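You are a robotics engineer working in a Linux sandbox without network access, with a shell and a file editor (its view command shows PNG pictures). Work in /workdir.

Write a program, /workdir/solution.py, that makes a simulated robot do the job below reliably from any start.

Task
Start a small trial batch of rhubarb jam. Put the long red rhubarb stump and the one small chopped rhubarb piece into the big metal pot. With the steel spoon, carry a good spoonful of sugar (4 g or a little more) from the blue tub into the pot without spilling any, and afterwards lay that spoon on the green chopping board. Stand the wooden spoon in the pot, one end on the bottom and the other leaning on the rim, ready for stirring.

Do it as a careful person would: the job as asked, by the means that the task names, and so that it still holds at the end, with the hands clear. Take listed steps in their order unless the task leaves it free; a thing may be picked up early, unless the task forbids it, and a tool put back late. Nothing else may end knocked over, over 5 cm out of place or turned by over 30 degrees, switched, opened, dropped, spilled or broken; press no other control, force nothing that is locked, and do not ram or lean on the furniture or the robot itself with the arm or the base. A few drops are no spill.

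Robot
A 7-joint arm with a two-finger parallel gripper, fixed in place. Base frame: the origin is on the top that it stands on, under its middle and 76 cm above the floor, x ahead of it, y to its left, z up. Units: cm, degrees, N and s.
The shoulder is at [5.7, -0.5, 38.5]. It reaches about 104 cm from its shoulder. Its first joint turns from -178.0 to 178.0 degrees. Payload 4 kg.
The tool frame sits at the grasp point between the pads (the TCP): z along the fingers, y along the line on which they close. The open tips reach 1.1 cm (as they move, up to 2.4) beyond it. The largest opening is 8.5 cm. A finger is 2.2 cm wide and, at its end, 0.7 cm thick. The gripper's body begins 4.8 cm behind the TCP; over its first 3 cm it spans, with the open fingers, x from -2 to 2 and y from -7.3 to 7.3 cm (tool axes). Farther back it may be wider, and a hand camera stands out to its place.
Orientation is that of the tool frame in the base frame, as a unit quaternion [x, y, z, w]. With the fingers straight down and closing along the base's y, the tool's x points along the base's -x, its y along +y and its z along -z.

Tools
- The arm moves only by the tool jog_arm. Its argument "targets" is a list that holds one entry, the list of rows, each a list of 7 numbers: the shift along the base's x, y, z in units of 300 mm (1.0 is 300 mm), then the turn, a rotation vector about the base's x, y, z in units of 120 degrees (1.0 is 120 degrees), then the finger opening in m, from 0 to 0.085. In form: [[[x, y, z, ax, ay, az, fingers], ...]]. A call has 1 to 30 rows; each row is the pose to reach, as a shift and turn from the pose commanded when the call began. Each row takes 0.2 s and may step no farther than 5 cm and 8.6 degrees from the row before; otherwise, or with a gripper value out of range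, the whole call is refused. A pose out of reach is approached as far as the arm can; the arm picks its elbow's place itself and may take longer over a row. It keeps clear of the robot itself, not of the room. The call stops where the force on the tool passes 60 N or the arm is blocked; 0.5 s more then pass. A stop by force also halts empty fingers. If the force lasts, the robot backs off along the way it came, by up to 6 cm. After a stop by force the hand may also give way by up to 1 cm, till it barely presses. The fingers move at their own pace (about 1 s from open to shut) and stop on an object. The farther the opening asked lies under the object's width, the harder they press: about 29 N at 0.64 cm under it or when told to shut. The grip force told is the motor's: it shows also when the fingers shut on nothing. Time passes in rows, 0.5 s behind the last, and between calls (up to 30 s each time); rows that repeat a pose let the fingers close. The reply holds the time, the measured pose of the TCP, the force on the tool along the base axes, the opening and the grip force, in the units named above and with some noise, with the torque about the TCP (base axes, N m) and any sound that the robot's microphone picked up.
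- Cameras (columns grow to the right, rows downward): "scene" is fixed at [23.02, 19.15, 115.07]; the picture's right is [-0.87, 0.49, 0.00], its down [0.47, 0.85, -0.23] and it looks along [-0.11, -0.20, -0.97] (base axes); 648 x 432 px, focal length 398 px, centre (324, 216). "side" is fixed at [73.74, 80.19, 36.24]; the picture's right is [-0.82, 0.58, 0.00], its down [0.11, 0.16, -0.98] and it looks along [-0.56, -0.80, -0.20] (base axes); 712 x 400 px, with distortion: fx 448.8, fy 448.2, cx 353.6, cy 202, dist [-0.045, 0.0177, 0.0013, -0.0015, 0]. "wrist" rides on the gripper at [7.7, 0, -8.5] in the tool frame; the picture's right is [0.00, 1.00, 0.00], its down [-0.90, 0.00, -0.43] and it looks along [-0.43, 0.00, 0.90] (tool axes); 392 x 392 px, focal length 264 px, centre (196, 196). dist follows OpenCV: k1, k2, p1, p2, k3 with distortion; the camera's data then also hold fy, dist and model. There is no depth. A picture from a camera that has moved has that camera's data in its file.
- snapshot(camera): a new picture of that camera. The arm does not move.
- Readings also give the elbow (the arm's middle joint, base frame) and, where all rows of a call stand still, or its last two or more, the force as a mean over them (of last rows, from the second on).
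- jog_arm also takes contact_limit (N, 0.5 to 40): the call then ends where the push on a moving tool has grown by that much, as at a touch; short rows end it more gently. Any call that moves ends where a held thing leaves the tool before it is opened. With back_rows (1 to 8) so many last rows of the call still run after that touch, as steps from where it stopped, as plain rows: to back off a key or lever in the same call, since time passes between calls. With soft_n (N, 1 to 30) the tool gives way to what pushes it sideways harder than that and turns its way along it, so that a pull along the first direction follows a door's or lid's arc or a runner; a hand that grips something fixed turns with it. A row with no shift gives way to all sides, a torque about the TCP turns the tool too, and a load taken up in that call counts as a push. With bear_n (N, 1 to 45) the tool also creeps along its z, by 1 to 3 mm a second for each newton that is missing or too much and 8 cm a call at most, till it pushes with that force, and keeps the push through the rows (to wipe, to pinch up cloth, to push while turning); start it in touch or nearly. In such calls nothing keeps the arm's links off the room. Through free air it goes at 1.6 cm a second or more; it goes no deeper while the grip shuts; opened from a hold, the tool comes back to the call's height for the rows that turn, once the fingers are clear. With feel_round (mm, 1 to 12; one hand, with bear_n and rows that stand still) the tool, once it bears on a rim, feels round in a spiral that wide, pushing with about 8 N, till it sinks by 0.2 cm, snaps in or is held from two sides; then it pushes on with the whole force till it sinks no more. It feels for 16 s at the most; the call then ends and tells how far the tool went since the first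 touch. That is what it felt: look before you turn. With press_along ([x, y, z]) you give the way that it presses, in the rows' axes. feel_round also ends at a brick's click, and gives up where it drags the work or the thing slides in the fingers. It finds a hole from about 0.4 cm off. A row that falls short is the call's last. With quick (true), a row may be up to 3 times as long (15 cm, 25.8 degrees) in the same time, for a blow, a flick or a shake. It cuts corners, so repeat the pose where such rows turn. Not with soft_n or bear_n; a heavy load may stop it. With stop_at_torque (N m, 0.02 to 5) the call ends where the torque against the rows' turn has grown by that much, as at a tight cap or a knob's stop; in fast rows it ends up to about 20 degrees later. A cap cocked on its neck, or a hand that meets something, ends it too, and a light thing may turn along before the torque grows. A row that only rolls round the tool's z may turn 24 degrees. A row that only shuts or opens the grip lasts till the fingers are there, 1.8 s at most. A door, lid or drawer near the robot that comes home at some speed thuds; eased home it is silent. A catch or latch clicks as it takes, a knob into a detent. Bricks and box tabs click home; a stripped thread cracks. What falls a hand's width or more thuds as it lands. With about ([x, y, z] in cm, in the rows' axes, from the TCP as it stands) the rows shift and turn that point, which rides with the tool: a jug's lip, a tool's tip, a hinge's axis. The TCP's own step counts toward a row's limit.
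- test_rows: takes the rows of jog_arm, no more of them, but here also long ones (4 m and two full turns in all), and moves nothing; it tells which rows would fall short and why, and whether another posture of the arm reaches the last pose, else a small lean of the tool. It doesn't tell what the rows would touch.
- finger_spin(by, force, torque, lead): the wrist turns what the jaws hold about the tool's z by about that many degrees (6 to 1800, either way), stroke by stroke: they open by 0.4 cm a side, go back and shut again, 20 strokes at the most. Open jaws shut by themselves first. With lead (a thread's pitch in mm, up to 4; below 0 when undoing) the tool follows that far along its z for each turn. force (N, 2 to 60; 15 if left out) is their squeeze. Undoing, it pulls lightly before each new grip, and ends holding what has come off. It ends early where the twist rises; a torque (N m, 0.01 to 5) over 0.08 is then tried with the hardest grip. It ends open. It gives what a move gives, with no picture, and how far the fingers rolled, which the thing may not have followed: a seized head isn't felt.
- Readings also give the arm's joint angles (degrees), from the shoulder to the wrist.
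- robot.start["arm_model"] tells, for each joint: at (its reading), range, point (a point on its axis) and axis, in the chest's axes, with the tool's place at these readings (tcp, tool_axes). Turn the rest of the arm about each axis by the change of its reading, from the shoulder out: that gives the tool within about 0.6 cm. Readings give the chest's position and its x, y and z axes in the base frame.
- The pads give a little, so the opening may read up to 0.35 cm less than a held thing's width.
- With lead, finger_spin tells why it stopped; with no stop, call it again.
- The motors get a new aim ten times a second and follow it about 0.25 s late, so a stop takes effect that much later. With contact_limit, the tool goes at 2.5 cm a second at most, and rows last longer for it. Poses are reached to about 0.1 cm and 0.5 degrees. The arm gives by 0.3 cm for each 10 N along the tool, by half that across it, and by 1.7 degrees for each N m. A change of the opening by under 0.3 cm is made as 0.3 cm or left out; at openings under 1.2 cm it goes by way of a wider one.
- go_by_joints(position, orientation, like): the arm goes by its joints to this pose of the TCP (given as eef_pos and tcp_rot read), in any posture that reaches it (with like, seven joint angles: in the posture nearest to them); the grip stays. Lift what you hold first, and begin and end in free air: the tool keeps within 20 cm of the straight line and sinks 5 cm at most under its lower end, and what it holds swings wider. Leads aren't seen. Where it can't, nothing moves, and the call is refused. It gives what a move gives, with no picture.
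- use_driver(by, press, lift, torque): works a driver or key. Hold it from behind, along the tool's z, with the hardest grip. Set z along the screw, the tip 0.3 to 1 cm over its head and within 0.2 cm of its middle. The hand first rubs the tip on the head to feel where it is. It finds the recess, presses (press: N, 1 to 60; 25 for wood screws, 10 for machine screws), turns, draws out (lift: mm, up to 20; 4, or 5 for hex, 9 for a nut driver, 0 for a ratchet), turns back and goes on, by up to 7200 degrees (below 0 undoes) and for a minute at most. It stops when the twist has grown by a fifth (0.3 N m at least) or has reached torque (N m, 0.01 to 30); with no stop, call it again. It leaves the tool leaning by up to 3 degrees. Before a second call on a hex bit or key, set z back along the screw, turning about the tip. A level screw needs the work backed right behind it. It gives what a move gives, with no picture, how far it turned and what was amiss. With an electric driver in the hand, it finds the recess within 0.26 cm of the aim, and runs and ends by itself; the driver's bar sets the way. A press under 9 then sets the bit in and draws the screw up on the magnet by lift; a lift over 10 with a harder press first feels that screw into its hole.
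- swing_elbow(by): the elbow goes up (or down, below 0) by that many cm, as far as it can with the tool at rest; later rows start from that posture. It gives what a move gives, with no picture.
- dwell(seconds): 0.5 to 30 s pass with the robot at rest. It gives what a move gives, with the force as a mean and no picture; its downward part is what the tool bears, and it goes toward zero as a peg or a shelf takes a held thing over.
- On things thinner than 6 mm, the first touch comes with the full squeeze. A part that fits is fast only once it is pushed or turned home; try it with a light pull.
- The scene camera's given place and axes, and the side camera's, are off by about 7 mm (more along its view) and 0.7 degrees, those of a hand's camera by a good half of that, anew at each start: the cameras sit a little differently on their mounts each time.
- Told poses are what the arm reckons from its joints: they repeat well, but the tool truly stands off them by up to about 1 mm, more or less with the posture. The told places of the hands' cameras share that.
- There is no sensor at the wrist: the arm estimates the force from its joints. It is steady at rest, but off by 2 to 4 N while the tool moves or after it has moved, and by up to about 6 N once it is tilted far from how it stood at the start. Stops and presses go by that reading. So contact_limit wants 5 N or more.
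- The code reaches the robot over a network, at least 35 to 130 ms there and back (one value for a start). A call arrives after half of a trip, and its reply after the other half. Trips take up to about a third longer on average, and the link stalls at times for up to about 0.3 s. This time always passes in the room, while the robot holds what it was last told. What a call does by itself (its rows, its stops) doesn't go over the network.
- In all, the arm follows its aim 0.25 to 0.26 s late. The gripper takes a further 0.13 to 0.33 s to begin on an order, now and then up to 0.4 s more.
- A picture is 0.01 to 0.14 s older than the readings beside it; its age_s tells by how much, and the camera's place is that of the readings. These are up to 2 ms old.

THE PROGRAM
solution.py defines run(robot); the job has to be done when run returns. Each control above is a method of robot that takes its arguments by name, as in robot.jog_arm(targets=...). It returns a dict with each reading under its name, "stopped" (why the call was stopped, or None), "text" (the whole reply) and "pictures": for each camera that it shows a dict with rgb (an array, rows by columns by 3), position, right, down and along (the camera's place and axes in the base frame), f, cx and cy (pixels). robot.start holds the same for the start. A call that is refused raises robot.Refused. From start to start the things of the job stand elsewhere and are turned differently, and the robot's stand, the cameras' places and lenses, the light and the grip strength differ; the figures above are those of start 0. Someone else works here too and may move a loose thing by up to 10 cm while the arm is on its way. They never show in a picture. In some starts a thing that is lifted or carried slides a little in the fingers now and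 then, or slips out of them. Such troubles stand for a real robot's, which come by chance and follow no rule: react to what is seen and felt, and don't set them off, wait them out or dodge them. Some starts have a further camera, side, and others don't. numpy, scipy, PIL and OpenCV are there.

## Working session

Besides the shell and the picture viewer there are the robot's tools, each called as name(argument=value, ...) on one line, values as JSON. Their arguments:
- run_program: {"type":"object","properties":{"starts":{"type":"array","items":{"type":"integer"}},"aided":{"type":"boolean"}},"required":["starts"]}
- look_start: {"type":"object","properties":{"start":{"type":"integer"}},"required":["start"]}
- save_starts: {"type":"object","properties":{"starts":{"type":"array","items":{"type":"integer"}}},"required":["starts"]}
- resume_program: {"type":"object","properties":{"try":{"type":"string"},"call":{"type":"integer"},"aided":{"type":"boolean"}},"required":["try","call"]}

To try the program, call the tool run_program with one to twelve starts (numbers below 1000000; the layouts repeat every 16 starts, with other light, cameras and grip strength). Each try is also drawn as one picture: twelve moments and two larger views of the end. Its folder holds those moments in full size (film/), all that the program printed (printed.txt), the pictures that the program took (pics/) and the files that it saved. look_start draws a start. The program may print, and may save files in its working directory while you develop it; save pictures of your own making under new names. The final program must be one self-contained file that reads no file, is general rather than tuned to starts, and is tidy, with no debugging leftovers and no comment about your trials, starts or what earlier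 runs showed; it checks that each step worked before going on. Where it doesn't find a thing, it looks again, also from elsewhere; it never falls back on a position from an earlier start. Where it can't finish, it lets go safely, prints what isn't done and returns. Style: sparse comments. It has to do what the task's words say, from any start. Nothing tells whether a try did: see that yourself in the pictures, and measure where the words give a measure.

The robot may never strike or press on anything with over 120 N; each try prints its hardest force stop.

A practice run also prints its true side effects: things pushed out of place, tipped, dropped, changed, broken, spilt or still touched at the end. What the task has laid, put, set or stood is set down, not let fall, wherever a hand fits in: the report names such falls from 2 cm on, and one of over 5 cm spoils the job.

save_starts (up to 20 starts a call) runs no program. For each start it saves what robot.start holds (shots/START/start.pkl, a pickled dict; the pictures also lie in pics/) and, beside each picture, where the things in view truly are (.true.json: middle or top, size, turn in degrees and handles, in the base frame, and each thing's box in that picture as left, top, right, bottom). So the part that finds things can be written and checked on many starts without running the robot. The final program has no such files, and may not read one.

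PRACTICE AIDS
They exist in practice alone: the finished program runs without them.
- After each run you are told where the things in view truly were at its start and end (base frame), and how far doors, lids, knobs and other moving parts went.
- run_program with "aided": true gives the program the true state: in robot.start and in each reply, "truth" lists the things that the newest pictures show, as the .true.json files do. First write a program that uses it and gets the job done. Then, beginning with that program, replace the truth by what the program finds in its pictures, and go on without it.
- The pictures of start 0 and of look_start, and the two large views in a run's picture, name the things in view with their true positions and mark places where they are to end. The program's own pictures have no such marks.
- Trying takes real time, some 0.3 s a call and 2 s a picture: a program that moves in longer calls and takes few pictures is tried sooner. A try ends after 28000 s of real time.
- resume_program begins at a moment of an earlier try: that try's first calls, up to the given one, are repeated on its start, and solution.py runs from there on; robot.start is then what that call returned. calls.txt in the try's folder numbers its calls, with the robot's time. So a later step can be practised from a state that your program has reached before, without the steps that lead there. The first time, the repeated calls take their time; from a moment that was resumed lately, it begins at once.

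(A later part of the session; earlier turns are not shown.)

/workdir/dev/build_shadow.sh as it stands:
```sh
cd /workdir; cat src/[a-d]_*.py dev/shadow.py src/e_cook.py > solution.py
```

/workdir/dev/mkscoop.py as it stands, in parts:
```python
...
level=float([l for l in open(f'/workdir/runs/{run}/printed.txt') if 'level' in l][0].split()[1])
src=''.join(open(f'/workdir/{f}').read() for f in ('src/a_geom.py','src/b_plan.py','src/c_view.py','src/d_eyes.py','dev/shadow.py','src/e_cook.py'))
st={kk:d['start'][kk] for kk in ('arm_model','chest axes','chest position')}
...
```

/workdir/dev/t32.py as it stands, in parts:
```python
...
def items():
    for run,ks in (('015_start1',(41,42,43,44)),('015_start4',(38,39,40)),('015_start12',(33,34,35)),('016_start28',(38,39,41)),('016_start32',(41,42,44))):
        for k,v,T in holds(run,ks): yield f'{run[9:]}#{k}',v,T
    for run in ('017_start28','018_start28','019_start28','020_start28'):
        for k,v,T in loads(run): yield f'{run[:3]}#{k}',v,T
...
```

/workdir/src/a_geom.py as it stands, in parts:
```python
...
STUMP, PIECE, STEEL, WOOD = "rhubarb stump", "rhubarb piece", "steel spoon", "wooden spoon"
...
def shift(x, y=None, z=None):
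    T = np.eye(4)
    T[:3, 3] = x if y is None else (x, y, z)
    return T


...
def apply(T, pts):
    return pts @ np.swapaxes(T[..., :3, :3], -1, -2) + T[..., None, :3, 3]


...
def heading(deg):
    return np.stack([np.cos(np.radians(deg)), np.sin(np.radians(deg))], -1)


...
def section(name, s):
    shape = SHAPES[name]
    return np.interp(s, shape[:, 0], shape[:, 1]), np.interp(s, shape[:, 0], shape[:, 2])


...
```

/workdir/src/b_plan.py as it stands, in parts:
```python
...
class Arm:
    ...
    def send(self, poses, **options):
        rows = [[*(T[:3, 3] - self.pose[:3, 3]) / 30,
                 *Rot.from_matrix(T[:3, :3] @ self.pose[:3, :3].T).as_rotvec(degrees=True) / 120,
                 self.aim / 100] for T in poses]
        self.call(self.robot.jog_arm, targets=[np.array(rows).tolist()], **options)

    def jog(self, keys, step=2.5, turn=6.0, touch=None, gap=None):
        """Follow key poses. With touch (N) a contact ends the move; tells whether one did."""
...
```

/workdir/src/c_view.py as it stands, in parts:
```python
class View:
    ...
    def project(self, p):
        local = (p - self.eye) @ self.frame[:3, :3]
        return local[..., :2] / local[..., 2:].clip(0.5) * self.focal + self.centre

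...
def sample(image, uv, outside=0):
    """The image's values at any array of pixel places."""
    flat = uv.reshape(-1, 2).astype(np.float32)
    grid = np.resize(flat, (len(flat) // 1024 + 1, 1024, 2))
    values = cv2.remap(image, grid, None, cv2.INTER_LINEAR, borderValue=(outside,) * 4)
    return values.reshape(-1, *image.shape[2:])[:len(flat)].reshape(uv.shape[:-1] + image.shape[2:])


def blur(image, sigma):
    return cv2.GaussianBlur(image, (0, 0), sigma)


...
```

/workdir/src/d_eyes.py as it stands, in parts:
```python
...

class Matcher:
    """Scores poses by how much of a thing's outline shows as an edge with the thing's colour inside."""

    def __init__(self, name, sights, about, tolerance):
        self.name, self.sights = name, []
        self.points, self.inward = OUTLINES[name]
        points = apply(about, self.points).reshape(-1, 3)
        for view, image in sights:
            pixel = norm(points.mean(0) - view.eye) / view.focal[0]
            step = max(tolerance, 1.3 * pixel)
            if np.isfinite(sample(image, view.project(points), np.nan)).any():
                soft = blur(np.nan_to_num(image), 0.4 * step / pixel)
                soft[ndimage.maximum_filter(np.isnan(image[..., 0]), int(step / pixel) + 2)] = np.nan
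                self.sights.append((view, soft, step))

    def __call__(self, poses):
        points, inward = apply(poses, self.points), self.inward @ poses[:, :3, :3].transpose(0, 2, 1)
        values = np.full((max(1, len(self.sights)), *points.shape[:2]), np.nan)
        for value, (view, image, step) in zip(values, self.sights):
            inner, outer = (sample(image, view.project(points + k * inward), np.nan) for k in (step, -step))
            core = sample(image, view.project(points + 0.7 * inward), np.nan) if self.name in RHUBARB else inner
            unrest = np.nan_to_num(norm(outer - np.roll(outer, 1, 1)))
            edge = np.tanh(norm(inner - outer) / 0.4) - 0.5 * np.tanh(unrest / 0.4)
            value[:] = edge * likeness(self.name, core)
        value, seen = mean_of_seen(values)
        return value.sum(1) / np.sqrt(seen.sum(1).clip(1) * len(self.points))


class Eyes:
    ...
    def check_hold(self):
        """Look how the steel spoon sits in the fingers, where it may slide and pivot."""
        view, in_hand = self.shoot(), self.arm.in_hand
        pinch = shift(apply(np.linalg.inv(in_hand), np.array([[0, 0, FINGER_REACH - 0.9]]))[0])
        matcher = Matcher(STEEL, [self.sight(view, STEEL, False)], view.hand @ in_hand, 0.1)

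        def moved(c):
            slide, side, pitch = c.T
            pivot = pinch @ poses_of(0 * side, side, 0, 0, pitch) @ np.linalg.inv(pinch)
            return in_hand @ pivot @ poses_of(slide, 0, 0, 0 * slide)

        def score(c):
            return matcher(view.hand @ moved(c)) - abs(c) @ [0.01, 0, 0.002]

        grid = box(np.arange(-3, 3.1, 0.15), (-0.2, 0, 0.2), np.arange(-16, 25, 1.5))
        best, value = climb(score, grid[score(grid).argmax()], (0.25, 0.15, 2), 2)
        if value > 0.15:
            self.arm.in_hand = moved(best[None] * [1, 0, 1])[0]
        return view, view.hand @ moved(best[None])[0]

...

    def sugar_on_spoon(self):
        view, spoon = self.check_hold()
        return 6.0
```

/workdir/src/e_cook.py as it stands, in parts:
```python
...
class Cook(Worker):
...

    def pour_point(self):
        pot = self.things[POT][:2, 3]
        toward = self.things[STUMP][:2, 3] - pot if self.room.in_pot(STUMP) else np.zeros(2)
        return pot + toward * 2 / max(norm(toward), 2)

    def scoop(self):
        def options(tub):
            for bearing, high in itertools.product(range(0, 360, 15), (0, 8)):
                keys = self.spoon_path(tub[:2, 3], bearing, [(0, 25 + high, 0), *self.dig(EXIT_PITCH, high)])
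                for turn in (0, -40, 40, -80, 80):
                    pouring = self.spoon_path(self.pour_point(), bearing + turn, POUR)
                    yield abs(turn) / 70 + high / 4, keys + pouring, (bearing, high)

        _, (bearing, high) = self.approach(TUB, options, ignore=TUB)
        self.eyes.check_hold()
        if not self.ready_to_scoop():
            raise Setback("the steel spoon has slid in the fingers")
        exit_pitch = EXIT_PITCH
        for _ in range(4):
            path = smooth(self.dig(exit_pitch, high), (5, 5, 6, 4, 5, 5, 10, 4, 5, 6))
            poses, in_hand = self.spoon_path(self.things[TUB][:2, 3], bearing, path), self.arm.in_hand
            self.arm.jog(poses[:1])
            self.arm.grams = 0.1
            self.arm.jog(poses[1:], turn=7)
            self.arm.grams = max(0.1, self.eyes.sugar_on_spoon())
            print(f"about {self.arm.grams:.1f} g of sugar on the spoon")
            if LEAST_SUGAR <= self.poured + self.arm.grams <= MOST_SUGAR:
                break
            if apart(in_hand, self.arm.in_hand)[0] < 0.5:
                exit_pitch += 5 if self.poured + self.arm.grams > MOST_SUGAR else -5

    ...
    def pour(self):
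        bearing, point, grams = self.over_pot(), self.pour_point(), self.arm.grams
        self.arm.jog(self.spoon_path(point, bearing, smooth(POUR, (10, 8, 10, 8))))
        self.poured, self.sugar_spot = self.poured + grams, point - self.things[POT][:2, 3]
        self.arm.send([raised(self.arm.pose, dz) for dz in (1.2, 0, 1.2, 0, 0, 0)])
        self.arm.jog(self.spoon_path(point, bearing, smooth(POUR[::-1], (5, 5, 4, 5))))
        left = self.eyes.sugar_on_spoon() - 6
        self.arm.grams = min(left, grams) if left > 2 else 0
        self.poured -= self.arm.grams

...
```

View /workdir/pics/bowls.png

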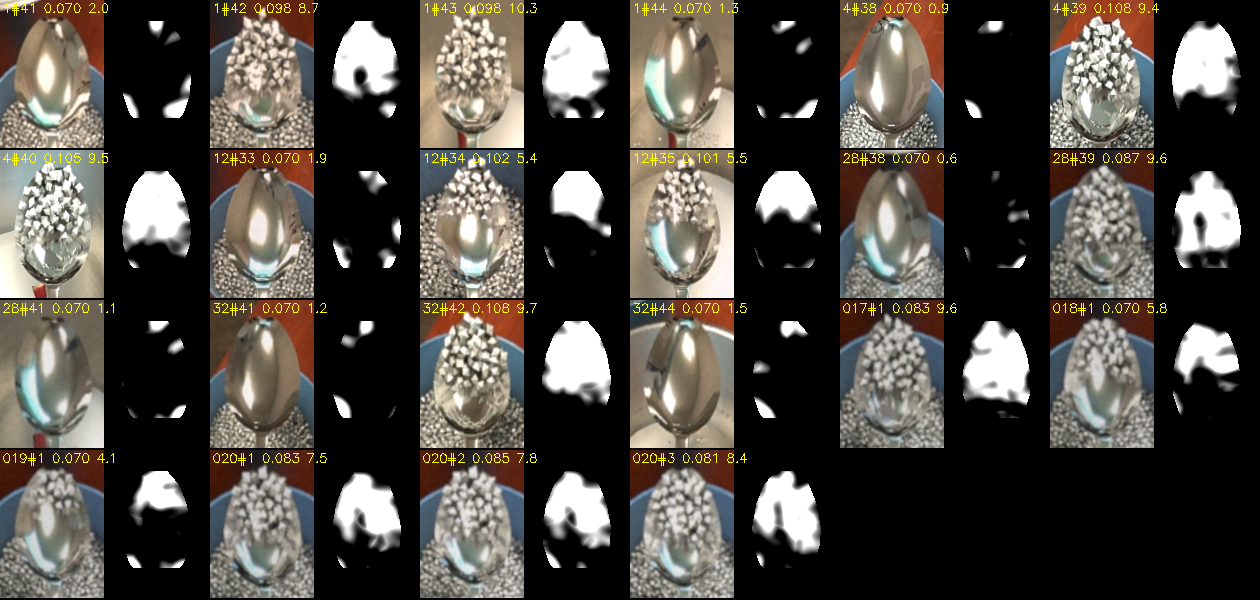

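```bash
cd /workdir && python - <<'EOF'
p='src/d_eyes.py'; s=open(p).read()
s=s[:s.index("    def sugar_on_spoon(self):")]+'''    def sugar_on_spoon(self):
        return sugar_in_bowl(*self.check_hold())
'''
s=s.replace('''class Matcher:''','''def sugar_in_bowl(view, spoon):
    """Grams on the steel spoon, from the area in which dark gaps between grains run both ways."""
    cell = 0.05
    x, y = np.mgrid[2.8:10.2:cell, -2.6:2.6:cell]
    image = sample(view.rgb, view.project(apply(spoon, np.dstack([x, y, 0 * x + 1.55]))))
    gray = np.log(blur(image, 1).min(2) + 25)
    bowl = ((abs(y) < section(STEEL, x)[0] - 0.2) & (x > 4.3) & (x < 9.2)).astype(np.float32)
    gaps = [blur(cv2.morphologyEx(gray, cv2.MORPH_BLACKHAT, np.ones(bar, np.uint8)).clip(0, 0.3) * bowl, 5)
            for bar in ((9, 1), (1, 9))]
    grainy = np.minimum(*gaps) / blur(bowl, 5).clip(0.01) * bowl
    pile = grainy > 0.5 * max(0.07, np.percentile(grainy[bowl > 0], 90))
    patches = cv2.findContours(pile.astype(np.uint8), cv2.RETR_EXTERNAL, cv2.CHAIN_APPROX_SIMPLE)[0]
    if not patches:
        return 0.0
    area = cv2.contourArea(cv2.convexHull(max(patches, key=cv2.contourArea))) * cell ** 2
    return 0.42 * area ** 1.2


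class Matcher:''')
s=s.replace('''        if value > 0.15:
            self.arm.in_hand''','''        if value > 0.15 and (abs(best) > (0.3, 1, 2.5)).any():
            self.arm.in_hand''')
open(p,'w').write(s)
p='src/e_cook.py'; s=open(p).read()
s=s.replace("left = self.eyes.sugar_on_spoon() - 6","left = self.eyes.sugar_on_spoon()")
s=s.replace('''            self.arm.jog(poses[1:], turn=7)
''','''            self.arm.jog(poses[1:], turn=7)
            self.settle(bearing, 0.6 if high else 1.0)
''')
s=s.replace('''    def pour_point(self):''','''    def settle(self, bearing, stroke):
        """Jiggle the spoon over the tub, so that no loose grain is left to fall on the way."""
        self.arm.send([shift(*stroke * k * heading(bearing + side), 0) @ self.arm.pose
                       for side in (0, 90) for k in (-1, 1, -1, 1, -1, 1, 0)])

    def pour_point(self):''')
open(p,'w').write(s)
EOF
cat > dev/t36.py <<'EOF'
exec(open('dev/t32.py').read().rsplit('if __name__',1)[0])
for lab,v,T in items():
    g=sugar_in_bowl(v,T); print(lab,round(g,1),round((g/.42)**(1/1.2),1),end=' | ')
EOF
python dev/t36.py; sh dev/build_shadow.sh
```

```text
1#41 0.3 0.7 | 1#42 6.0 9.2 | 1#43 6.5 9.8 | 1#44 0.2 0.5 | 4#38 0.1 0.4 | 4#39 6.3 9.6 | 4#40 6.1 9.3 | 12#33 0.2 0.5 | 12#34 3.0 5.1 | 12#35 3.3 5.6 | 28#38 0.0 0.2 | 28#39 7.7 11.3 | 28#41 0.1 0.3 | 32#41 0.2 0.5 | 32#42 7.0 10.4 | 32#44 0.3 0.7 | 017#1 6.8 10.2 | 018#1 3.9 6.4 | 019#1 2.0 3.6 | 020#1 5.8 8.9 | 020#2 5.8 8.9 | 020#3 6.2 9.4 | 
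```

run_program(starts=[48,49,50,51,52,53,54,55], aided=true)

```text
start 48: the program ran to its end; ended at 164 s after 96 calls; force stops 0; side effects: none; picture: runs/021_start48/film.png
truly, at the start (base frame, cm): rhubarb stump middle [40.0, 18.3, 1.7], turned -76.0 degrees; stock pot middle [33.0, -14.0, 8.0], turned -45.0 degrees; rhubarb piece middle [32.2, 24.3, 1.6], turned -55.0 degrees; spoon middle [-4.0, 26.6, 0.9], turned -90.0 degrees; sugar tub middle [18.0, -30.0, 7.3], turned -90.0 degrees; chopping board middle [32.6, 27.9, 0.4], turned -89.0 degrees; wooden spoon middle [32.0, 8.0, 0.8], turned 0.0 degrees; pot top [33.0, -14.0, 0.5], turned -45.0 degrees; rhubarb stalk middle [29.8, 53.7, 20.2], turned -89.0 degrees; rhubarb stalk middle [22.0, 57.8, 26.8], turned -81.0 degrees; rhubarb stalk middle [20.4, 55.2, 19.9], turned -140.0 degrees; rhubarb stalk middle [26.1, 62.6, 23.6], turned -17.0 degrees; rhubarb stalk middle [23.9, 53.9, 14.2], turned -85.0 degrees; rhubarb stalk middle [17.3, 59.8, 19.9], turned 171.0 degrees; rhubarb stalk middle [27.3, 58.6, 14.1], turned -122.0 degrees; rhubarb stalk middle [16.0, 62.0, 22.8], turned -92.0 degrees
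truly, at the end (base frame, cm): rhubarb stump middle [29.9, -14.6, 1.4], turned -97.0 degrees; stock pot middle [33.0, -14.0, 8.0], turned -45.0 degrees; rhubarb piece middle [33.2, -10.0, 1.3], turned -140.0 degrees; spoon middle [-4.0, 26.6, 0.9], turned -90.0 degrees; sugar tub middle [18.0, -30.0, 7.3], turned -90.0 degrees; chopping board middle [32.6, 27.9, 0.4], turned -89.0 degrees; wooden spoon middle [32.0, 8.0, 0.8], turned 0.0 degrees; pot top [33.0, -14.0, 0.5], turned -45.0 degrees
truly, parts that move: shutter button slides from 0 (shut) to 2 (open) mm: -0 at the start, -0 to -0 on the way, -0 at the end
  offset [-0.24 -0.07 -0.58] cast [ 0.05 -0.12  0.  ]
    0 pot             0.69 dx  0.25 dy  0.08 dz  0.00 yaw    1.0 
    0 sugar tub       0.53 dx  0.30 dy -0.02 
    0 chopping board  0.66 dx -0.03 dy  0.19 dz  0.00 yaw    0.5 
    0 wooden spoon    0.69 dx  0.36 dy  0.00 dz  0.00 yaw    0.0 
    0 steel spoon     0.62 dx  0.10 dy  0.20 dz  0.00 yaw    0.9 
done: look over the table
   21 rhubarb stump   0.67 dx -0.05 dy  0.28 dz  0.00 yaw    0.3 [11.26 12.82]
   22 rhubarb piece   0.68 dx  0.07 dy  0.22 dz  0.00 yaw   -1.2 [  4.26 147.68]
   23 rhubarb stump   0.73 dx -0.05 dy  0.24 dz  0.00 yaw   -0.5 [0.04 0.74]
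   24 rhubarb stump   0.70 dx -0.03 dy  0.20 dz  0.00 yaw   -0.1 [0.05 0.37]
   25 pot             0.50 dx  0.05 dy -0.13 dz  0.00 yaw    1.0 [0.29 0.  ]
   26 rhubarb stump   0.77 dx -0.20 dy  0.18 dz  0.00 yaw   -0.8 [0.5  2.62]
done: put the rhubarb stump into the pot
   27 rhubarb piece   0.74 dx -0.01 dy  0.03 dz  0.00 yaw    1.6 [0.21 2.8 ]
   28 rhubarb piece   0.75 dx -0.20 dy -0.09 dz  0.00 yaw    1.8 [0.22 0.19]
   29 pot             0.54 dx -0.09 dy -0.07 dz  0.00 yaw    1.0 [0.15 0.  ]
   30 rhubarb piece   0.66 dx -0.04 dy -0.11 dz  0.00 yaw   -0.0 [0.26 0.  ]
done: put the rhubarb piece into the pot
   31 sugar tub       0.80 dx  0.15 dy  0.08 [0.18 0.  ]
  level 9.955570052524699
setback: no clear way for the arm
setback: no clear way for the arm
setback: no clear way for the arm
setback: no clear way for the arm
setback: no clear way for the arm
setback: no clear way for the arm
setback: no clear way for the arm
setback: no clear way for the arm
not done: carry a spoonful of sugar into the pot; lay the steel spoon on the board; stand the wooden spoon in the pot

start 49: the program ran to its end; ended at 343 s after 172 calls; force stops 0; side effects: none; picture: runs/021_start49/film.png
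truly, at the start (base frame, cm): rhubarb stump middle [40.0, 28.3, 1.7], turned -76.0 degrees; stock pot middle [33.0, -4.0, 8.0], turned -45.0 degrees; rhubarb piece middle [32.2, 34.3, 1.6], turned -55.0 degrees; spoon middle [5.4, 27.1, 0.9], turned 72.0 degrees; sugar tub middle [18.0, -20.0, 7.3], turned -90.0 degrees; chopping board middle [32.6, 37.9, 0.4], turned -89.0 degrees; wooden spoon middle [32.0, 18.0, 0.8], turned 0.0 degrees; pot top [33.0, -4.0, 0.5], turned -45.0 degrees; rhubarb stalk middle [29.8, 63.7, 20.2], turned -89.0 degrees; rhubarb stalk middle [22.0, 67.8, 26.8], turned -81.0 degrees; rhubarb stalk middle [20.4, 65.2, 19.9], turned -140.0 degrees; rhubarb stalk middle [31.3, 72.0, 24.1], turned -28.0 degrees; rhubarb stalk middle [23.9, 63.9, 14.2], turned -85.0 degrees; rhubarb stalk middle [32.3, 71.1, 20.7], turned -71.0 degrees; rhubarb stalk middle [26.1, 72.6, 23.6], turned -17.0 degrees; rhubarb stalk middle [27.3, 68.6, 14.1], turned -122.0 degrees
truly, at the end (base frame, cm): rhubarb stump middle [30.5, -6.5, 1.4], turned -76.0 degrees; stock pot middle [33.0, -4.0, 8.0], turned -45.0 degrees; rhubarb piece middle [32.5, -0.7, 1.3], turned -140.0 degrees; spoon middle [37.3, 37.4, 1.7], turned 92.0 degrees; sugar tub middle [18.0, -20.0, 7.3], turned -90.0 degrees; chopping board middle [32.6, 37.9, 0.4], turned -89.0 degrees; wooden spoon middle [31.0, -3.2, 9.7], turned -29.0 degrees; pot top [33.0, -4.0, 0.5], turned -45.0 degrees
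truly, parts that move: shutter button slides from 0 (shut) to 2 (open) mm: -0 at the start, -0 to -0 on the way, -0 at the end; bucket handle turns from 0 (shut) to 251 (open) degrees: -0 at the start, -0 to -0 on the way, -0 at the end
w    0.6 [0.11 0.31]
   24 rhubarb stump   0.69 dx -0.17 dy  0.24 dz  0.00 yaw   -0.3 [0.1  0.92]
   25 pot             0.52 dx  0.02 dy  0.12 dz  0.00 yaw    1.0 [0.05 0.  ]
   26 rhubarb stump   0.74 dx -0.11 dy  0.04 dz  0.00 yaw   -0.4 [0.38 3.54]
done: put the rhubarb stump into the pot
   27 rhubarb piece   0.76 dx -0.17 dy  0.18 dz  0.00 yaw    2.0 [0.27 0.  ]
   28 rhubarb piece   0.73 dx -0.29 dy  0.08 dz  0.00 yaw    2.3 [0.15 0.31]
   29 pot             0.55 dx  0.01 dy -0.01 dz  0.00 yaw    1.0 [0.13 0.  ]
   30 rhubarb piece   0.64 dx -0.16 dy  0.04 dz  0.00 yaw    0.3 [0.22 0.2 ]
done: put the rhubarb piece into the pot
   31 sugar tub       0.84 dx  0.09 dy  0.01 [0.32 0.  ]
  level 10.028169513538536
   34 steel spoon     0.53 dx -0.01 dy  0.18 dz  0.00 yaw   -1.2 [0.29 0.81]
   35 steel spoon     0.64 dx  0.09 dy  0.00 dz  0.00 yaw   -0.2 [0.21 1.06]
   36 hold gap 0.68 change [-0.  0.  0.] -0.0 true centre [(array([-0.05,  0.06,  0.88]), 0)]
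   37 steel spoon     0.75 dx -0.27 dy -0.02 dz  0.00 yaw    0.2 [0.73 0.79]
   38 steel spoon     0.79 dx -0.16 dy -0.06 dz  0.00 yaw    0.2 [0.11 0.  ]
   39 hold gap 0.92 change [0. 0. 0.] 0.0 true centre [(array([0.22, 0.05, 0.89]), 2)]
   40 sugar tub       0.53 dx -0.04 dy  0.07 [0.14 0.  ]
   41 hold gap 0.88 change [0. 0. 0.] 0.0 true centre [(array([-0.07,  0.01,  0.66]), 3)]
   42 hold gap 0.88 change [0. 0. 0.] 0.0 true centre [(array([-0.11,  0.04,  0.74]), 3)]
about 6.3 g of sugar on the spoon
   43 pot             0.57 dx -0.00 dy -0.08 dz  0.00 yaw    1.0 [0.07 0.  ]
   44 hold gap 0.83 change [-0.99  0.   -0.07] 4.3 true centre [(array([0.14, 0.04, 0.62]), 4)]
done: carry a spoonful of sugar into the pot
   45 chopping board  0.47 dx  0.20 dy  0.02 dz  0.00 yaw    0.7 [0.29 0.  ]
   46 hold gap 0.77 change [-0.65 -0.   -0.04] 5.0 true centre [(array([0.06, 0.07, 0.36]), 2)]
   47 steel spoon     0.67 dx -0.16 dy -0.05 dz  0.00 yaw    0.7 [0.62 0.71]
done: lay the steel spoon on the board
   48 wooden spoon    0.74 dx  0.24 dy  0.10 dz  0.00 yaw    0.2 [0.17 0.16]
   49 wooden spoon    0.71 dx  0.15 dy  0.16 dz  0.00 yaw    0.2 [0.11 0.  ]
   50 pot             0.61 dx  0.02 dy  0.09 dz  0.00 yaw    1.0 [0.17 0.  ]
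   51 pot             0.60 dx -0.05 dy  0.02 dz  0.00 yaw    1.0 [0.1 0. ]
   51 leaning True (array([30.85, -3.16,  9.8 ]), np.float64(-28.399999999999977), np.float64(38.93427212841912)) [([31.0, -3.2, 9.7], -29.0, 40, [-0.5, 20.0])]
done: stand the wooden spoon in the pot

start 50: the program ran to its end; ended at 332 s after 170 calls; force stops 0; side effects: none; picture: runs/021_start50/film.png
truly, at the start (base frame, cm): rhubarb stump middle [40.0, 23.3, 1.7], turned -76.0 degrees; stock pot middle [33.0, -9.0, 8.0], turned -45.0 degrees; rhubarb piece middle [32.2, 29.3, 1.6], turned -55.0 degrees; spoon middle [5.0, 32.2, 0.9], turned -132.0 degrees; sugar tub middle [18.0, -25.0, 7.3], turned -90.0 degrees; chopping board middle [32.6, 32.9, 0.4], turned -89.0 degrees; wooden spoon middle [32.0, 13.0, 0.8], turned 0.0 degrees; pot top [33.0, -9.0, 0.5], turned -45.0 degrees
truly, at the end (base frame, cm): rhubarb stump middle [29.9, -9.8, 1.4], turned -96.0 degrees; stock pot middle [33.0, -9.0, 8.0], turned -45.0 degrees; rhubarb piece middle [33.1, -4.9, 1.3], turned -140.0 degrees; spoon middle [37.6, 32.8, 1.7], turned 91.0 degrees; sugar tub middle [18.0, -25.0, 7.3], turned -90.0 degrees; chopping board middle [32.6, 32.9, 0.4], turned -89.0 degrees; wooden spoon middle [32.1, -4.7, 10.6], turned -76.0 degrees; pot top [33.0, -9.0, 0.5], turned -45.0 degrees
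truly, parts that move: shutter button slides from 0 (shut) to 2 (open) mm: -0 at the start, -0 to -0 on the way, -0 at the end; bucket handle turns from 0 (shut) to 251 (open) degrees: -0 at the start, -0 to -0 on the way, -0 at the end
  -0.9 [0.07 0.  ]
   24 rhubarb stump   0.70 dx -0.12 dy  0.32 dz  0.00 yaw   -0.7 [0.16 0.18]
   25 pot             0.53 dx  0.15 dy -0.14 dz  0.00 yaw   -1.0 [0.17 0.  ]
   26 rhubarb stump   0.80 dx -0.05 dy  0.38 dz  0.00 yaw   -1.2 [0.51 3.17]
done: put the rhubarb stump into the pot
   27 rhubarb piece   0.76 dx -0.03 dy -0.16 dz  0.00 yaw   -0.4 [0.56 1.93]
   28 rhubarb piece   0.74 dx -0.16 dy -0.07 dz  0.00 yaw    2.5 [0.16 2.89]
   29 pot             0.52 dx -0.15 dy  0.02 dz  0.00 yaw   -1.0 [0.34 0.  ]
   30 rhubarb piece   0.67 dx -0.05 dy -0.09 dz  0.00 yaw    0.1 [0.3 0. ]
done: put the rhubarb piece into the pot
   31 sugar tub       0.85 dx -0.09 dy  0.13 [0.39 0.  ]
  level 10.028743704540616
   34 steel spoon     0.80 dx -0.32 dy  0.25 dz  0.00 yaw   -0.1 [0.35 1.34]
   35 steel spoon     0.81 dx -0.30 dy  0.13 dz  0.00 yaw   -0.2 [0.13 0.05]
   36 hold gap 0.72 change [-0.29  0.   -0.35] -15.5 true centre [(array([ 0.88, -0.05,  1.01]), 1)]
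   37 steel spoon     0.71 dx -0.23 dy -0.38 dz  0.00 yaw   -0.3 [0.71 0.12]
   38 steel spoon     0.74 dx -0.12 dy -0.21 dz  0.00 yaw   -0.5 [0.2 0.2]
   39 hold gap 0.92 change [ 0.  0. -0.] 0.0 true centre [(array([0.18, 0.03, 0.88]), 2)]
   40 sugar tub       0.55 dx  0.01 dy -0.07 [0.22 0.  ]
   41 hold gap 0.92 change [ 0.  0. -0.] 0.0 true centre [(array([ 0.07, -0.06,  0.9 ]), 3)]
   42 hold gap 0.92 change [ 0.  0. -0.] 0.0 true centre [(array([ 0.11, -0.06,  0.88]), 3)]
about 8.2 g of sugar on the spoon
   43 pot             0.55 dx  0.13 dy -0.02 dz  0.00 yaw   -1.0 [0.29 0.  ]
   44 hold gap 0.92 change [ 0.  0. -0.] 0.0 true centre [(array([ 0.17, -0.06,  0.89]), 3)]
done: carry a spoonful of sugar into the pot
   45 chopping board  0.48 dx  0.34 dy  0.34 dz  0.00 yaw   -0.2 [0.3  0.01]
   46 hold gap 0.92 change [ 0.  0. -0.] 0.0 true centre [(array([0.1 , 0.12, 0.84]), 3)]
   47 steel spoon     0.72 dx -0.19 dy -0.32 dz  0.10 yaw   -0.7 [0.24 0.65]
done: lay the steel spoon on the board
   48 wooden spoon    0.78 dx  0.22 dy  0.19 dz  0.00 yaw   -0.1 [0.49 0.7 ]
   49 wooden spoon    0.72 dx  0.22 dy  0.19 dz  0.00 yaw   -0.1 [0. 0.]
   50 pot             0.56 dx  0.12 dy  0.14 dz  0.00 yaw   -1.0 [0.16 0.  ]
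   51 pot             0.65 dx  0.21 dy  0.04 dz  0.00 yaw   -1.0 [0.14 0.  ]
   51 leaning True (array([32.38, -4.88, 10.63]), np.float64(-75.39999999999999), np.float64(43.190816785448305)) [([32.1, -4.7, 10.6], -76.0, 43, [-0.2, 21.5])]
done: stand the wooden spoon in the pot

start 51: the program ran to its end; ended at 336 s after 173 calls; force stops 0; side effects: none; picture: runs/021_start51/film.png
truly, at the start (base frame, cm): rhubarb stump middle [40.0, 23.3, 1.7], turned -76.0 degrees; stock pot middle [33.0, -9.0, 8.0], turned -45.0 degrees; rhubarb piece middle [32.2, 29.3, 1.6], turned -55.0 degrees; spoon middle [6.2, 27.6, 0.9], turned -83.0 degrees; sugar tub middle [18.0, -25.0, 7.3], turned -90.0 degrees; chopping board middle [32.6, 32.9, 0.4], turned -89.0 degrees; wooden spoon middle [32.0, 13.0, 0.8], turned 0.0 degrees; pot top [33.0, -9.0, 0.5], turned -45.0 degrees
truly, at the end (base frame, cm): rhubarb stump middle [29.7, -9.6, 1.4], turned -97.0 degrees; stock pot middle [33.0, -9.0, 8.0], turned -45.0 degrees; rhubarb piece middle [33.6, -5.9, 1.3], turned -160.0 degrees; spoon middle [37.2, 33.5, 1.7], turned 91.0 degrees; sugar tub middle [18.0, -25.0, 7.3], turned -90.0 degrees; chopping board middle [32.6, 32.9, 0.4], turned -89.0 degrees; wooden spoon middle [30.8, -5.3, 10.6], turned -60.0 degrees; pot top [33.0, -9.0, 0.5], turned -45.0 degrees
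truly, parts that move: shutter button slides from 0 (shut) to 2 (open) mm: -0 at the start, -0 to -0 on the way, -0 at the end
-0.6 [0.28 0.37]
   24 rhubarb stump   0.69 dx -0.31 dy  0.03 dz  0.00 yaw   -0.7 [0.04 0.06]
   25 pot             0.49 dx -0.25 dy -0.08 dz  0.00 yaw    1.0 [0.93 0.  ]
   26 rhubarb stump   0.77 dx -0.45 dy -0.08 dz  0.00 yaw   -0.0 [0.32 2.88]
done: put the rhubarb stump into the pot
   27 rhubarb piece   0.76 dx  0.15 dy  0.05 dz  0.00 yaw   -0.4 [0.6  1.58]
   28 rhubarb piece   0.76 dx -0.16 dy  0.02 dz  0.00 yaw    2.3 [0.31 2.7 ]
   29 pot             0.58 dx -0.05 dy -0.20 dz  0.00 yaw    1.0 [0.23 0.  ]
   30 rhubarb piece   0.59 dx  0.30 dy  0.01 dz  0.00 yaw   -0.4 [0.5  0.58]
done: put the rhubarb piece into the pot
   31 sugar tub       0.83 dx -0.10 dy -0.07 [0.87 0.  ]
  level 10.028755076961177
   34 steel spoon     0.76 dx -0.24 dy -0.10 dz  0.00 yaw   -0.7 [0.53 0.23]
   35 steel spoon     0.71 dx -0.24 dy -0.05 dz  0.00 yaw   -0.9 [0.06 0.23]
   36 hold gap 0.88 change [ 0. -0. -0.] -0.0 true centre [(array([0.21, 0.03, 0.88]), 0)]
   37 steel spoon     0.75 dx  0.24 dy  0.16 dz  0.00 yaw   -0.1 [0.45 0.86]
   38 steel spoon     0.77 dx  0.11 dy  0.03 dz  0.00 yaw   -0.3 [0.18 0.15]
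   39 hold gap 0.92 change [0. 0. 0.] -0.0 true centre [(array([-0.05, -0.01,  0.92]), 0)]
   40 sugar tub       0.60 dx  0.06 dy  0.24 [0.35 0.  ]
   41 hold gap 0.92 change [0. 0. 0.] -0.0 true centre [(array([-0.06,  0.03,  0.84]), 0)]
   42 hold gap 0.92 change [-0.25  0.    0.06] -2.1 true centre [(array([0.14, 0.04, 0.86]), 0)]
about 7.7 g of sugar on the spoon
   43 pot             0.58 dx -0.35 dy  0.15 dz  0.00 yaw    1.0 [0.46 0.  ]
   44 hold gap 0.92 change [-0.  0.  0.] -0.0 true centre [(array([0.2 , 0.02, 0.85]), 3)]
done: carry a spoonful of sugar into the pot
   45 chopping board  0.52 dx -0.36 dy -0.25 dz  0.00 yaw    0.2 [0.3  0.05]
   46 hold gap 0.92 change [-0.  0.  0.] -0.0 true centre [(array([ 0.24, -0.09,  0.83]), 2)]
   47 steel spoon     0.73 dx  0.18 dy  0.19 dz  0.10 yaw    0.2 [0.31 0.24]
done: lay the steel spoon on the board
   48 wooden spoon    0.76 dx -0.28 dy -0.04 dz  0.00 yaw   -0.1 [0.84 0.5 ]
   49 wooden spoon    0.70 dx -0.18 dy  0.05 dz  0.00 yaw   -0.3 [0.14 0.14]
   50 pot             0.58 dx -0.43 dy  0.05 dz  0.00 yaw    1.0 [0.13 0.  ]
   51 pot             0.64 dx -0.55 dy  0.02 dz  0.00 yaw    1.0 [0.13 0.  ]
   51 leaning True (array([30.51, -4.85, 10.63]), np.float64(-59.99999999999999), np.float64(43.17465192194193)) [([30.8, -5.3, 10.6], -60.0, 43, [-0.2, 21.4])]
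done: stand the wooden spoon in the pot

start 52: the program ran to its end; ended at 192 s after 111 calls; force stops 0; side effects: none; picture: runs/021_start52/film.png
truly, at the start (base frame, cm): rhubarb stump middle [16.7, 40.0, 1.7], turned 14.0 degrees; stock pot middle [49.0, 33.0, 8.0], turned 45.0 degrees; rhubarb piece middle [10.7, 32.2, 1.6], turned 35.0 degrees; spoon middle [22.9, 1.4, 0.9], turned -175.0 degrees; sugar tub middle [65.0, 18.0, 7.3], turned 0.0 degrees; chopping board middle [7.1, 32.6, 0.4], turned 1.0 degrees; wooden spoon middle [27.0, 32.0, 0.8], turned 90.0 degrees; pot top [49.0, 33.0, 0.5], turned 45.0 degrees; rhubarb stalk middle [-18.7, 29.8, 20.2], turned 1.0 degrees
truly, at the end (base frame, cm): rhubarb stump middle [47.0, 30.7, 1.4], turned -56.0 degrees; stock pot middle [49.0, 33.0, 8.0], turned 45.0 degrees; rhubarb piece middle [46.6, 36.2, 1.3], turned -100.0 degrees; spoon middle [22.9, 1.4, 0.9], turned -175.0 degrees; sugar tub middle [65.0, 18.0, 7.3], turned 0.0 degrees; chopping board middle [7.1, 32.6, 0.4], turned 1.0 degrees; wooden spoon middle [27.0, 32.0, 0.8], turned 90.0 degrees; pot top [49.0, 33.0, 0.5], turned 45.0 degrees
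truly, parts that move: shutter button slides from 0 (shut) to 2 (open) mm: -0 at the start, -0 to -0 on the way, -0 at the end
  offset [-0.02 -0.12  0.38] cast [ 0.05 -0.06  0.  ]
    0 pot             0.69 dx  0.03 dy -0.12 dz  0.00 yaw    1.0 
    0 sugar tub       0.53 dx -0.10 dy -0.34 
    0 chopping board  0.71 dx  0.30 dy -0.09 dz  0.00 yaw    0.2 
    0 wooden spoon    0.69 dx -0.07 dy -0.13 dz  0.00 yaw   -0.4 
    0 steel spoon     0.79 dx  0.02 dy  0.16 dz  0.00 yaw    0.0 
done: look over the table
   21 rhubarb stump   0.66 dx -0.04 dy  0.21 dz  0.00 yaw   -0.5 [11.13 12.28]
   22 rhubarb piece   0.73 dx  0.00 dy  0.16 dz  0.00 yaw   -1.7 [ 3.86 32.11]
   23 rhubarb stump   0.74 dx -0.05 dy  0.14 dz  0.00 yaw   -0.7 [0.07 0.25]
   24 rhubarb stump   0.71 dx -0.10 dy  0.11 dz  0.00 yaw   -0.8 [0.05 0.06]
   25 pot             0.59 dx  0.04 dy -0.04 dz  0.00 yaw    1.0 [0.08 0.  ]
   26 rhubarb stump   0.82 dx -0.05 dy  0.11 dz  0.00 yaw   -2.4 [0.4  1.71]
done: put the rhubarb stump into the pot
   27 rhubarb piece   0.76 dx -0.14 dy -0.15 dz  0.00 yaw   -0.1 [0.35 1.58]
   28 rhubarb piece   0.75 dx -0.25 dy -0.06 dz  0.00 yaw    1.8 [0.14 1.91]
   29 pot             0.57 dx -0.13 dy  0.16 dz  0.00 yaw    1.0 [0.26 0.  ]
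   30 rhubarb piece   0.46 dx  0.06 dy -0.25 dz  0.00 yaw   -0.3 [0.7  0.01]
done: put the rhubarb piece into the pot
   31 sugar tub       0.88 dx -0.07 dy -0.07 [0.27 0.  ]
  level 10.085195313060883
   34 steel spoon     0.84 dx -0.03 dy -0.10 dz  0.00 yaw    0.0 [0.27 0.  ]
   35 steel spoon     0.86 dx -0.07 dy -0.04 dz  0.00 yaw    0.0 [0.08 0.03]
   36 hold gap 0.92 change [-0.  0.  0.] 0.0 true centre [(array([ 0.07, -0.05,  0.88]), 0)]
setback: no clear way for the arm
setback: no clear way for the arm
setback: no clear way for the arm
setback: no clear way for the arm
setback: no clear way for the arm
setback: no clear way for the arm
setback: no clear way for the arm
setback: no clear way for the arm
not done: carry a spoonful of sugar into the pot; lay the steel spoon on the board; stand the wooden spoon in the pot

start 53: the program ran to its end; ended at 484 s after 215 calls; force stops 0; side effects: dessert spoon tipped; dessert spoon was dropped, not set down; spoon was let fall 19 cm into its place; picture: runs/021_start53/film.png
truly, at the start (base frame, cm): rhubarb stump middle [40.0, 23.3, 1.7], turned -76.0 degrees; stock pot middle [33.0, -9.0, 8.0], turned -45.0 degrees; rhubarb piece middle [32.2, 29.3, 1.6], turned -55.0 degrees; spoon middle [10.9, 34.5, 0.9], turned 80.0 degrees; sugar tub middle [18.0, -25.0, 7.3], turned -90.0 degrees; chopping board middle [32.6, 32.9, 0.4], turned -89.0 degrees; wooden spoon middle [32.0, 13.0, 0.8], turned 0.0 degrees; pot top [33.0, -9.0, 0.5], turned -45.0 degrees
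truly, at the end (base frame, cm): rhubarb stump middle [32.0, -11.7, 1.4], turned -177.0 degrees; stock pot middle [33.0, -9.0, 8.0], turned -45.0 degrees; rhubarb piece middle [33.4, -5.8, 1.3], turned -40.0 degrees; spoon middle [38.4, -3.3, 9.4], turned -135.0 degrees; sugar tub middle [18.0, -25.0, 7.3], turned -90.0 degrees; chopping board middle [32.6, 32.9, 0.4], turned -89.0 degrees; wooden spoon middle [32.0, 13.0, 0.8], turned 0.0 degrees; pot top [33.0, -9.0, 0.5], turned -45.0 degrees
truly, parts that move: shutter button slides from 0 (shut) to 2 (open) mm: -0 at the start, -0 to -0 on the way, -0 at the end; bucket handle turns from 0 (shut) to 251 (open) degrees: -0 at the start, -0 to -0 on the way, -0 at the end
 0.0 true centre [(array([-0.59, -0.1 ,  1.22]), 20)]
   46 hold gap 0.89 change [-0.  0.  0.] 0.0 true centre [(array([-0.65, -0.2 ,  1.2 ]), 23)]
about 0.1 g of sugar on the spoon
   47 hold gap 0.89 change [-0.  0.  0.] 0.0 true centre [(array([-0.59, -0.22,  1.22]), 24)]
about 0.1 g of sugar on the spoon
   48 hold gap 0.29 change [-1.36  0.   -0.  ] 0.2 true centre [(array([ 0.64, -0.47,  1.35]), 86)]
about 3.7 g of sugar on the spoon
   49 hold gap 0.29 change [0. 0. 0.] -0.0 true centre [(array([ 0.65, -0.43,  1.38]), 86)]
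about 2.8 g of sugar on the spoon
   50 pot             0.60 dx -0.13 dy  0.04 dz  0.00 yaw    1.0 [0.17 0.  ]
   51 hold gap 0.29 change [0. 0. 0.] -0.0 true centre [(array([ 0.6 , -0.36,  1.4 ]), 86)]
setback: there is not enough sugar in the pot yet
   52 sugar tub       0.52 dx -0.03 dy  0.00 [0.08 0.  ]
   53 hold gap 0.29 change [0. 0. 0.] -0.0 true centre [(array([ 0.63, -0.44,  1.41]), 86)]
   54 hold gap 0.29 change [0. 0. 0.] -0.0 true centre [(array([ 0.53, -0.48,  1.36]), 86)]
about 0.4 g of sugar on the spoon
   55 hold gap 0.29 change [ 0.99  0.   -0.45] 10.7 true centre [(array([-0.72, -0.46,  1.77]), 86)]
about 2.3 g of sugar on the spoon
   56 pot             0.55 dx -0.12 dy  0.08 dz  0.00 yaw    1.0 [0.04 0.  ]
   57 hold gap 0.29 change [0. 0. 0.] -0.0 true centre [(array([-0.69, -0.41,  1.81]), 85)]
setback: there is not enough sugar in the pot yet
   58 pot             0.56 dx -0.17 dy  0.08 dz  0.00 yaw    1.0 [0.05 0.  ]
   59 hold gap 0.29 change [0. 0. 0.] -0.0 true centre [(array([-0.73, -0.49,  1.84]), 85)]
setback: there is not enough sugar in the pot yet
   60 pot             0.55 dx -0.14 dy  0.05 dz  0.00 yaw    1.0 [0.04 0.  ]
   61 hold gap 0.29 change [0. 0. 0.] -0.0 true centre [(array([-0.76, -0.47,  2.01]), 86)]
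setback: there is not enough sugar in the pot yet
   62 pot             0.55 dx -0.16 dy  0.03 dz  0.00 yaw    1.0 [0.02 0.  ]
setback: the steel spoon slipped out of the fingers
done: carry a spoonful of sugar into the pot
   63 steel spoon     0.25 NOT FOUND 
   64 steel spoon     0.36 dx  8.51 dy -19.07 dz  0.10 yaw  177.8 [ 33.69 177.6 ]
setback: no clear way for the arm
setback: no clear way for the arm
setback: no clear way for the arm
setback: no clear way for the arm
setback: no clear way for the arm
setback: no clear way for the arm
setback: no clear way for the arm
setback: no clear way for the arm
not done: lay the steel spoon on the board; stand the wooden spoon in the pot

start 54: the program ran to its end; ended at 358 s after 173 calls; force stops 0; side effects: stalk end was dropped, not set down; rhubarb stump was let fall 29 cm into its place; picture: runs/021_start54/film.png
truly, at the start (base frame, cm): rhubarb stump middle [40.0, 23.3, 1.7], turned -76.0 degrees; stock pot middle [33.0, -9.0, 8.0], turned -45.0 degrees; rhubarb piece middle [32.2, 29.3, 1.6], turned -55.0 degrees; spoon middle [13.7, 27.6, 0.9], turned -90.0 degrees; sugar tub middle [18.0, -25.0, 7.3], turned -90.0 degrees; chopping board middle [32.6, 32.9, 0.4], turned -89.0 degrees; wooden spoon middle [32.0, 13.0, 0.8], turned 0.0 degrees; pot top [33.0, -9.0, 0.5], turned -45.0 degrees
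truly, at the end (base frame, cm): rhubarb stump middle [27.9, -6.8, 1.0], turned -109.0 degrees; stock pot middle [33.0, -9.0, 8.0], turned -45.0 degrees; rhubarb piece middle [33.0, -6.0, 1.3], turned -160.0 degrees; spoon middle [37.7, 32.2, 1.7], turned 106.0 degrees; sugar tub middle [18.0, -25.0, 7.3], turned -90.0 degrees; chopping board middle [32.6, 32.9, 0.4], turned -89.0 degrees; wooden spoon middle [32.0, -4.9, 10.6], turned -76.0 degrees; pot top [33.0, -9.0, 0.5], turned -45.0 degrees
truly, parts that move: shutter button slides from 0 (shut) to 2 (open) mm: -0 at the start, -0 to -0 on the way, -0 at the end; bucket handle turns from 0 (shut) to 251 (open) degrees: -0 at the start, -0 to -0 on the way, -0 at the end
0 [0.23 0.06]
   25 pot             0.59 dx -0.00 dy  0.01 dz  0.00 yaw   -1.0 [0.23 0.  ]
setback: the rhubarb stump slipped out of the fingers
   26 rhubarb stump   0.56 dx -0.26 dy -0.95 dz  1.30 yaw  178.8 [ 24.38 169.64]
done: put the rhubarb stump into the pot
   27 rhubarb piece   0.73 dx -0.35 dy -0.08 dz  0.00 yaw    0.0 [0.58 0.02]
   28 rhubarb piece   0.75 dx -0.34 dy -0.13 dz  0.00 yaw    0.4 [0.05 0.42]
   29 pot             0.65 dx  0.05 dy  0.28 dz  0.00 yaw   -1.0 [0.28 0.  ]
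   30 rhubarb piece   0.63 dx -0.24 dy -0.14 dz  0.00 yaw   -0.2 [0.64 0.  ]
done: put the rhubarb piece into the pot
   31 sugar tub       0.77 dx -0.05 dy  0.07 [0.33 0.  ]
  level 9.858938557579314
   34 steel spoon     0.80 dx  0.19 dy -0.06 dz  0.00 yaw   -0.1 [0.23 1.25]
   35 steel spoon     0.75 dx -0.03 dy  0.01 dz  0.00 yaw   -0.6 [0.23 0.46]
   36 hold gap 0.73 change [-0.9   0.   -0.18] -6.2 true centre [(array([1.03, 0.06, 0.89]), 2)]
   37 steel spoon     0.74 dx -0.26 dy -0.04 dz  0.00 yaw    1.0 [0.71 0.89]
   38 steel spoon     0.79 dx -0.15 dy -0.09 dz  0.00 yaw    1.0 [0.12 0.02]
   39 hold gap 0.91 change [-0.14  0.   -0.1 ] 3.1 true centre [(array([ 0.09, -0.07,  0.83]), 3)]
   40 sugar tub       0.50 dx -0.01 dy -0.04 [0.11 0.  ]
   41 hold gap 0.88 change [-0.55  0.   -0.04] 2.0 true centre [(array([0.15, 0.06, 0.7 ]), 3)]
   42 hold gap 0.84 change [-0.46 -0.   -0.02] 1.0 true centre [(array([0.37, 0.06, 0.51]), 3)]
about 7.6 g of sugar on the spoon
   43 pot             0.49 dx  0.23 dy  0.18 dz  0.00 yaw   -1.0 [0.21 0.  ]
   44 hold gap 0.77 change [-0.8   0.   -0.01] 5.0 true centre [(array([0.39, 0.  , 0.22]), 4)]
done: carry a spoonful of sugar into the pot
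   45 chopping board  0.52 dx  0.41 dy  0.01 dz  0.00 yaw    0.6 [0.27 0.19]
   46 hold gap 0.77 change [-0. -0.  0.] -0.0 true centre [(array([ 0.25, -0.02,  0.29]), 2)]
   47 steel spoon     0.70 dx -0.24 dy  0.04 dz  0.10 yaw    0.6 [0.74 0.38]
done: lay the steel spoon on the board
   48 wooden spoon    0.75 dx  0.29 dy  0.13 dz  0.00 yaw    0.3 [0.64 0.52]
   49 wooden spoon    0.72 dx  0.08 dy  0.19 dz  0.00 yaw    0.4 [0.22 0.13]
   50 pot             0.55 dx  0.14 dy  0.05 dz  0.00 yaw   -1.0 [0.16 0.  ]
   51 pot             0.64 dx  0.18 dy -0.14 dz  0.00 yaw   -1.0 [0.19 0.  ]
   51 leaning True (array([32.02, -5.13, 10.59]), np.float64(-75.60000000000004), np.float64(42.96367894687761)) [([32.0, -4.9, 10.6], -76.0, 43, [-0.2, 21.3])]
done: stand the wooden spoon in the pot

start 55: the program ran to its end; ended at 346 s after 176 calls; force stops 0; side effects: none; picture: runs/021_start55/film.png
truly, at the start (base frame, cm): rhubarb stump middle [40.0, 23.3, 1.7], turned -76.0 degrees; stock pot middle [33.0, -9.0, 8.0], turned -45.0 degrees; rhubarb piece middle [32.2, 29.3, 1.6], turned -55.0 degrees; spoon middle [-4.9, 36.8, 0.9], turned -160.0 degrees; sugar tub middle [18.0, -25.0, 7.3], turned -90.0 degrees; chopping board middle [32.6, 32.9, 0.4], turned -89.0 degrees; wooden spoon middle [32.0, 13.0, 0.8], turned 0.0 degrees; pot top [33.0, -9.0, 0.5], turned -45.0 degrees; rhubarb stalk middle [29.8, 58.7, 20.2], turned -89.0 degrees; rhubarb stalk middle [22.1, 62.8, 26.8], turned -81.0 degrees; rhubarb stalk middle [20.4, 60.2, 19.9], turned -140.0 degrees; rhubarb stalk middle [23.9, 58.9, 14.2], turned -85.0 degrees; rhubarb stalk middle [16.0, 67.0, 22.8], turned -92.0 degrees
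truly, at the end (base frame, cm): rhubarb stump middle [33.3, -6.1, 1.4], turned 163.0 degrees; stock pot middle [33.0, -9.0, 8.0], turned -45.0 degrees; rhubarb piece middle [32.4, -12.0, 1.3], turned 0.0 degrees; spoon middle [37.5, 32.8, 1.7], turned 92.0 degrees; sugar tub middle [18.0, -25.0, 7.3], turned -90.0 degrees; chopping board middle [32.6, 32.9, 0.4], turned -89.0 degrees; wooden spoon middle [29.9, -5.8, 10.6], turned -45.0 degrees; pot top [33.0, -9.0, 0.5], turned -45.0 degrees
truly, parts that move: shutter button slides from 0 (shut) to 2 (open) mm: -0 at the start, -0 to -0 on the way, -0 at the end; bucket handle turns from 0 (shut) to 251 (open) degrees: -0 at the start, -0 to -0 on the way, -0 at the end
  -0.3 [0.07 0.55]
   24 rhubarb stump   0.68 dx -0.04 dy  0.17 dz  0.00 yaw   -0.3 [0.1 0. ]
   25 pot             0.61 dx  0.24 dy  0.05 dz  0.00 yaw   -1.0 [0.34 0.  ]
   26 rhubarb stump   0.72 dx -0.28 dy  0.23 dz  0.00 yaw   -0.9 [0.58 2.3 ]
done: put the rhubarb stump into the pot
   27 rhubarb piece   0.72 dx  0.08 dy -0.05 dz  0.00 yaw    1.9 [0.29 0.  ]
   28 rhubarb piece   0.75 dx -0.14 dy -0.05 dz  0.00 yaw    0.7 [0.22 1.24]
   29 pot             0.60 dx  0.29 dy  0.11 dz  0.00 yaw   -1.0 [0.07 0.  ]
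   30 rhubarb piece   0.88 dx  0.16 dy -0.16 dz  0.00 yaw   -0.3 [0.34 0.  ]
done: put the rhubarb piece into the pot
   31 sugar tub       0.88 dx  0.07 dy -0.08 [0.31 0.  ]
  level 10.242678566514229
   34 steel spoon     0.67 dx -0.20 dy  0.14 dz  0.00 yaw    0.8 [0.58 0.66]
   35 steel spoon     0.72 dx -0.17 dy  0.02 dz  0.00 yaw    0.7 [0.12 0.1 ]
   36 hold gap 0.88 change [0.22 0.   0.12] -5.0 true centre [(array([ 0.02, -0.06,  0.77]), 0)]
   37 steel spoon     0.75 dx -0.18 dy -0.18 dz  0.10 yaw    0.5 [0.46 0.61]
   38 steel spoon     0.79 dx -0.21 dy -0.05 dz  0.10 yaw    0.5 [0.13 0.04]
   39 hold gap 0.91 change [ 0. -0.  0.] -0.0 true centre [(array([0.2 , 0.01, 0.86]), 4)]
   40 sugar tub       0.59 dx  0.11 dy -0.11 [0.05 0.  ]
   41 hold gap 0.91 change [ 0. -0.  0.] -0.0 true centre [(array([0.2 , 0.04, 0.85]), 3)]
   42 hold gap 0.91 change [ 0. -0.  0.] -0.0 true centre [(array([0.2 , 0.01, 0.84]), 4)]
about 8.0 g of sugar on the spoon
   43 pot             0.50 dx  0.17 dy -0.22 dz  0.00 yaw   -1.0 [0.35 0.  ]
   44 hold gap 0.91 change [ 0. -0.  0.] -0.0 true centre [(array([0.17, 0.06, 0.87]), 4)]
done: carry a spoonful of sugar into the pot
   45 chopping board  0.46 dx  0.36 dy  0.24 dz  0.00 yaw    0.2 [0.34 0.34]
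   46 hold gap 0.91 change [ 0. -0.  0.] -0.0 true centre [(array([ 0.17, -0.01,  0.89]), 4)]
   47 steel spoon     0.71 dx -0.10 dy -0.23 dz  0.10 yaw    0.3 [0.16 1.02]
done: lay the steel spoon on the board
   48 wooden spoon    0.71 dx  0.18 dy  0.07 dz  0.00 yaw    0.3 [0.56 0.67]
   49 wooden spoon    0.68 dx  0.16 dy  0.04 dz  0.00 yaw    0.3 [0.03 0.  ]
   50 pot             0.56 dx -0.05 dy  0.06 dz  0.00 yaw   -1.0 [0.36 0.  ]
   51 pot             0.57 dx  0.20 dy  0.13 dz  0.00 yaw   -1.0 [0.26 0.  ]
   51 leaning True (array([30.14, -5.85, 10.69]), np.float64(-43.60000000000005), np.float64(43.51986176044485)) [([29.9, -5.8, 10.6], -45.0, 43, [-0.2, 21.4])]
done: stand the wooden spoon in the pot
```

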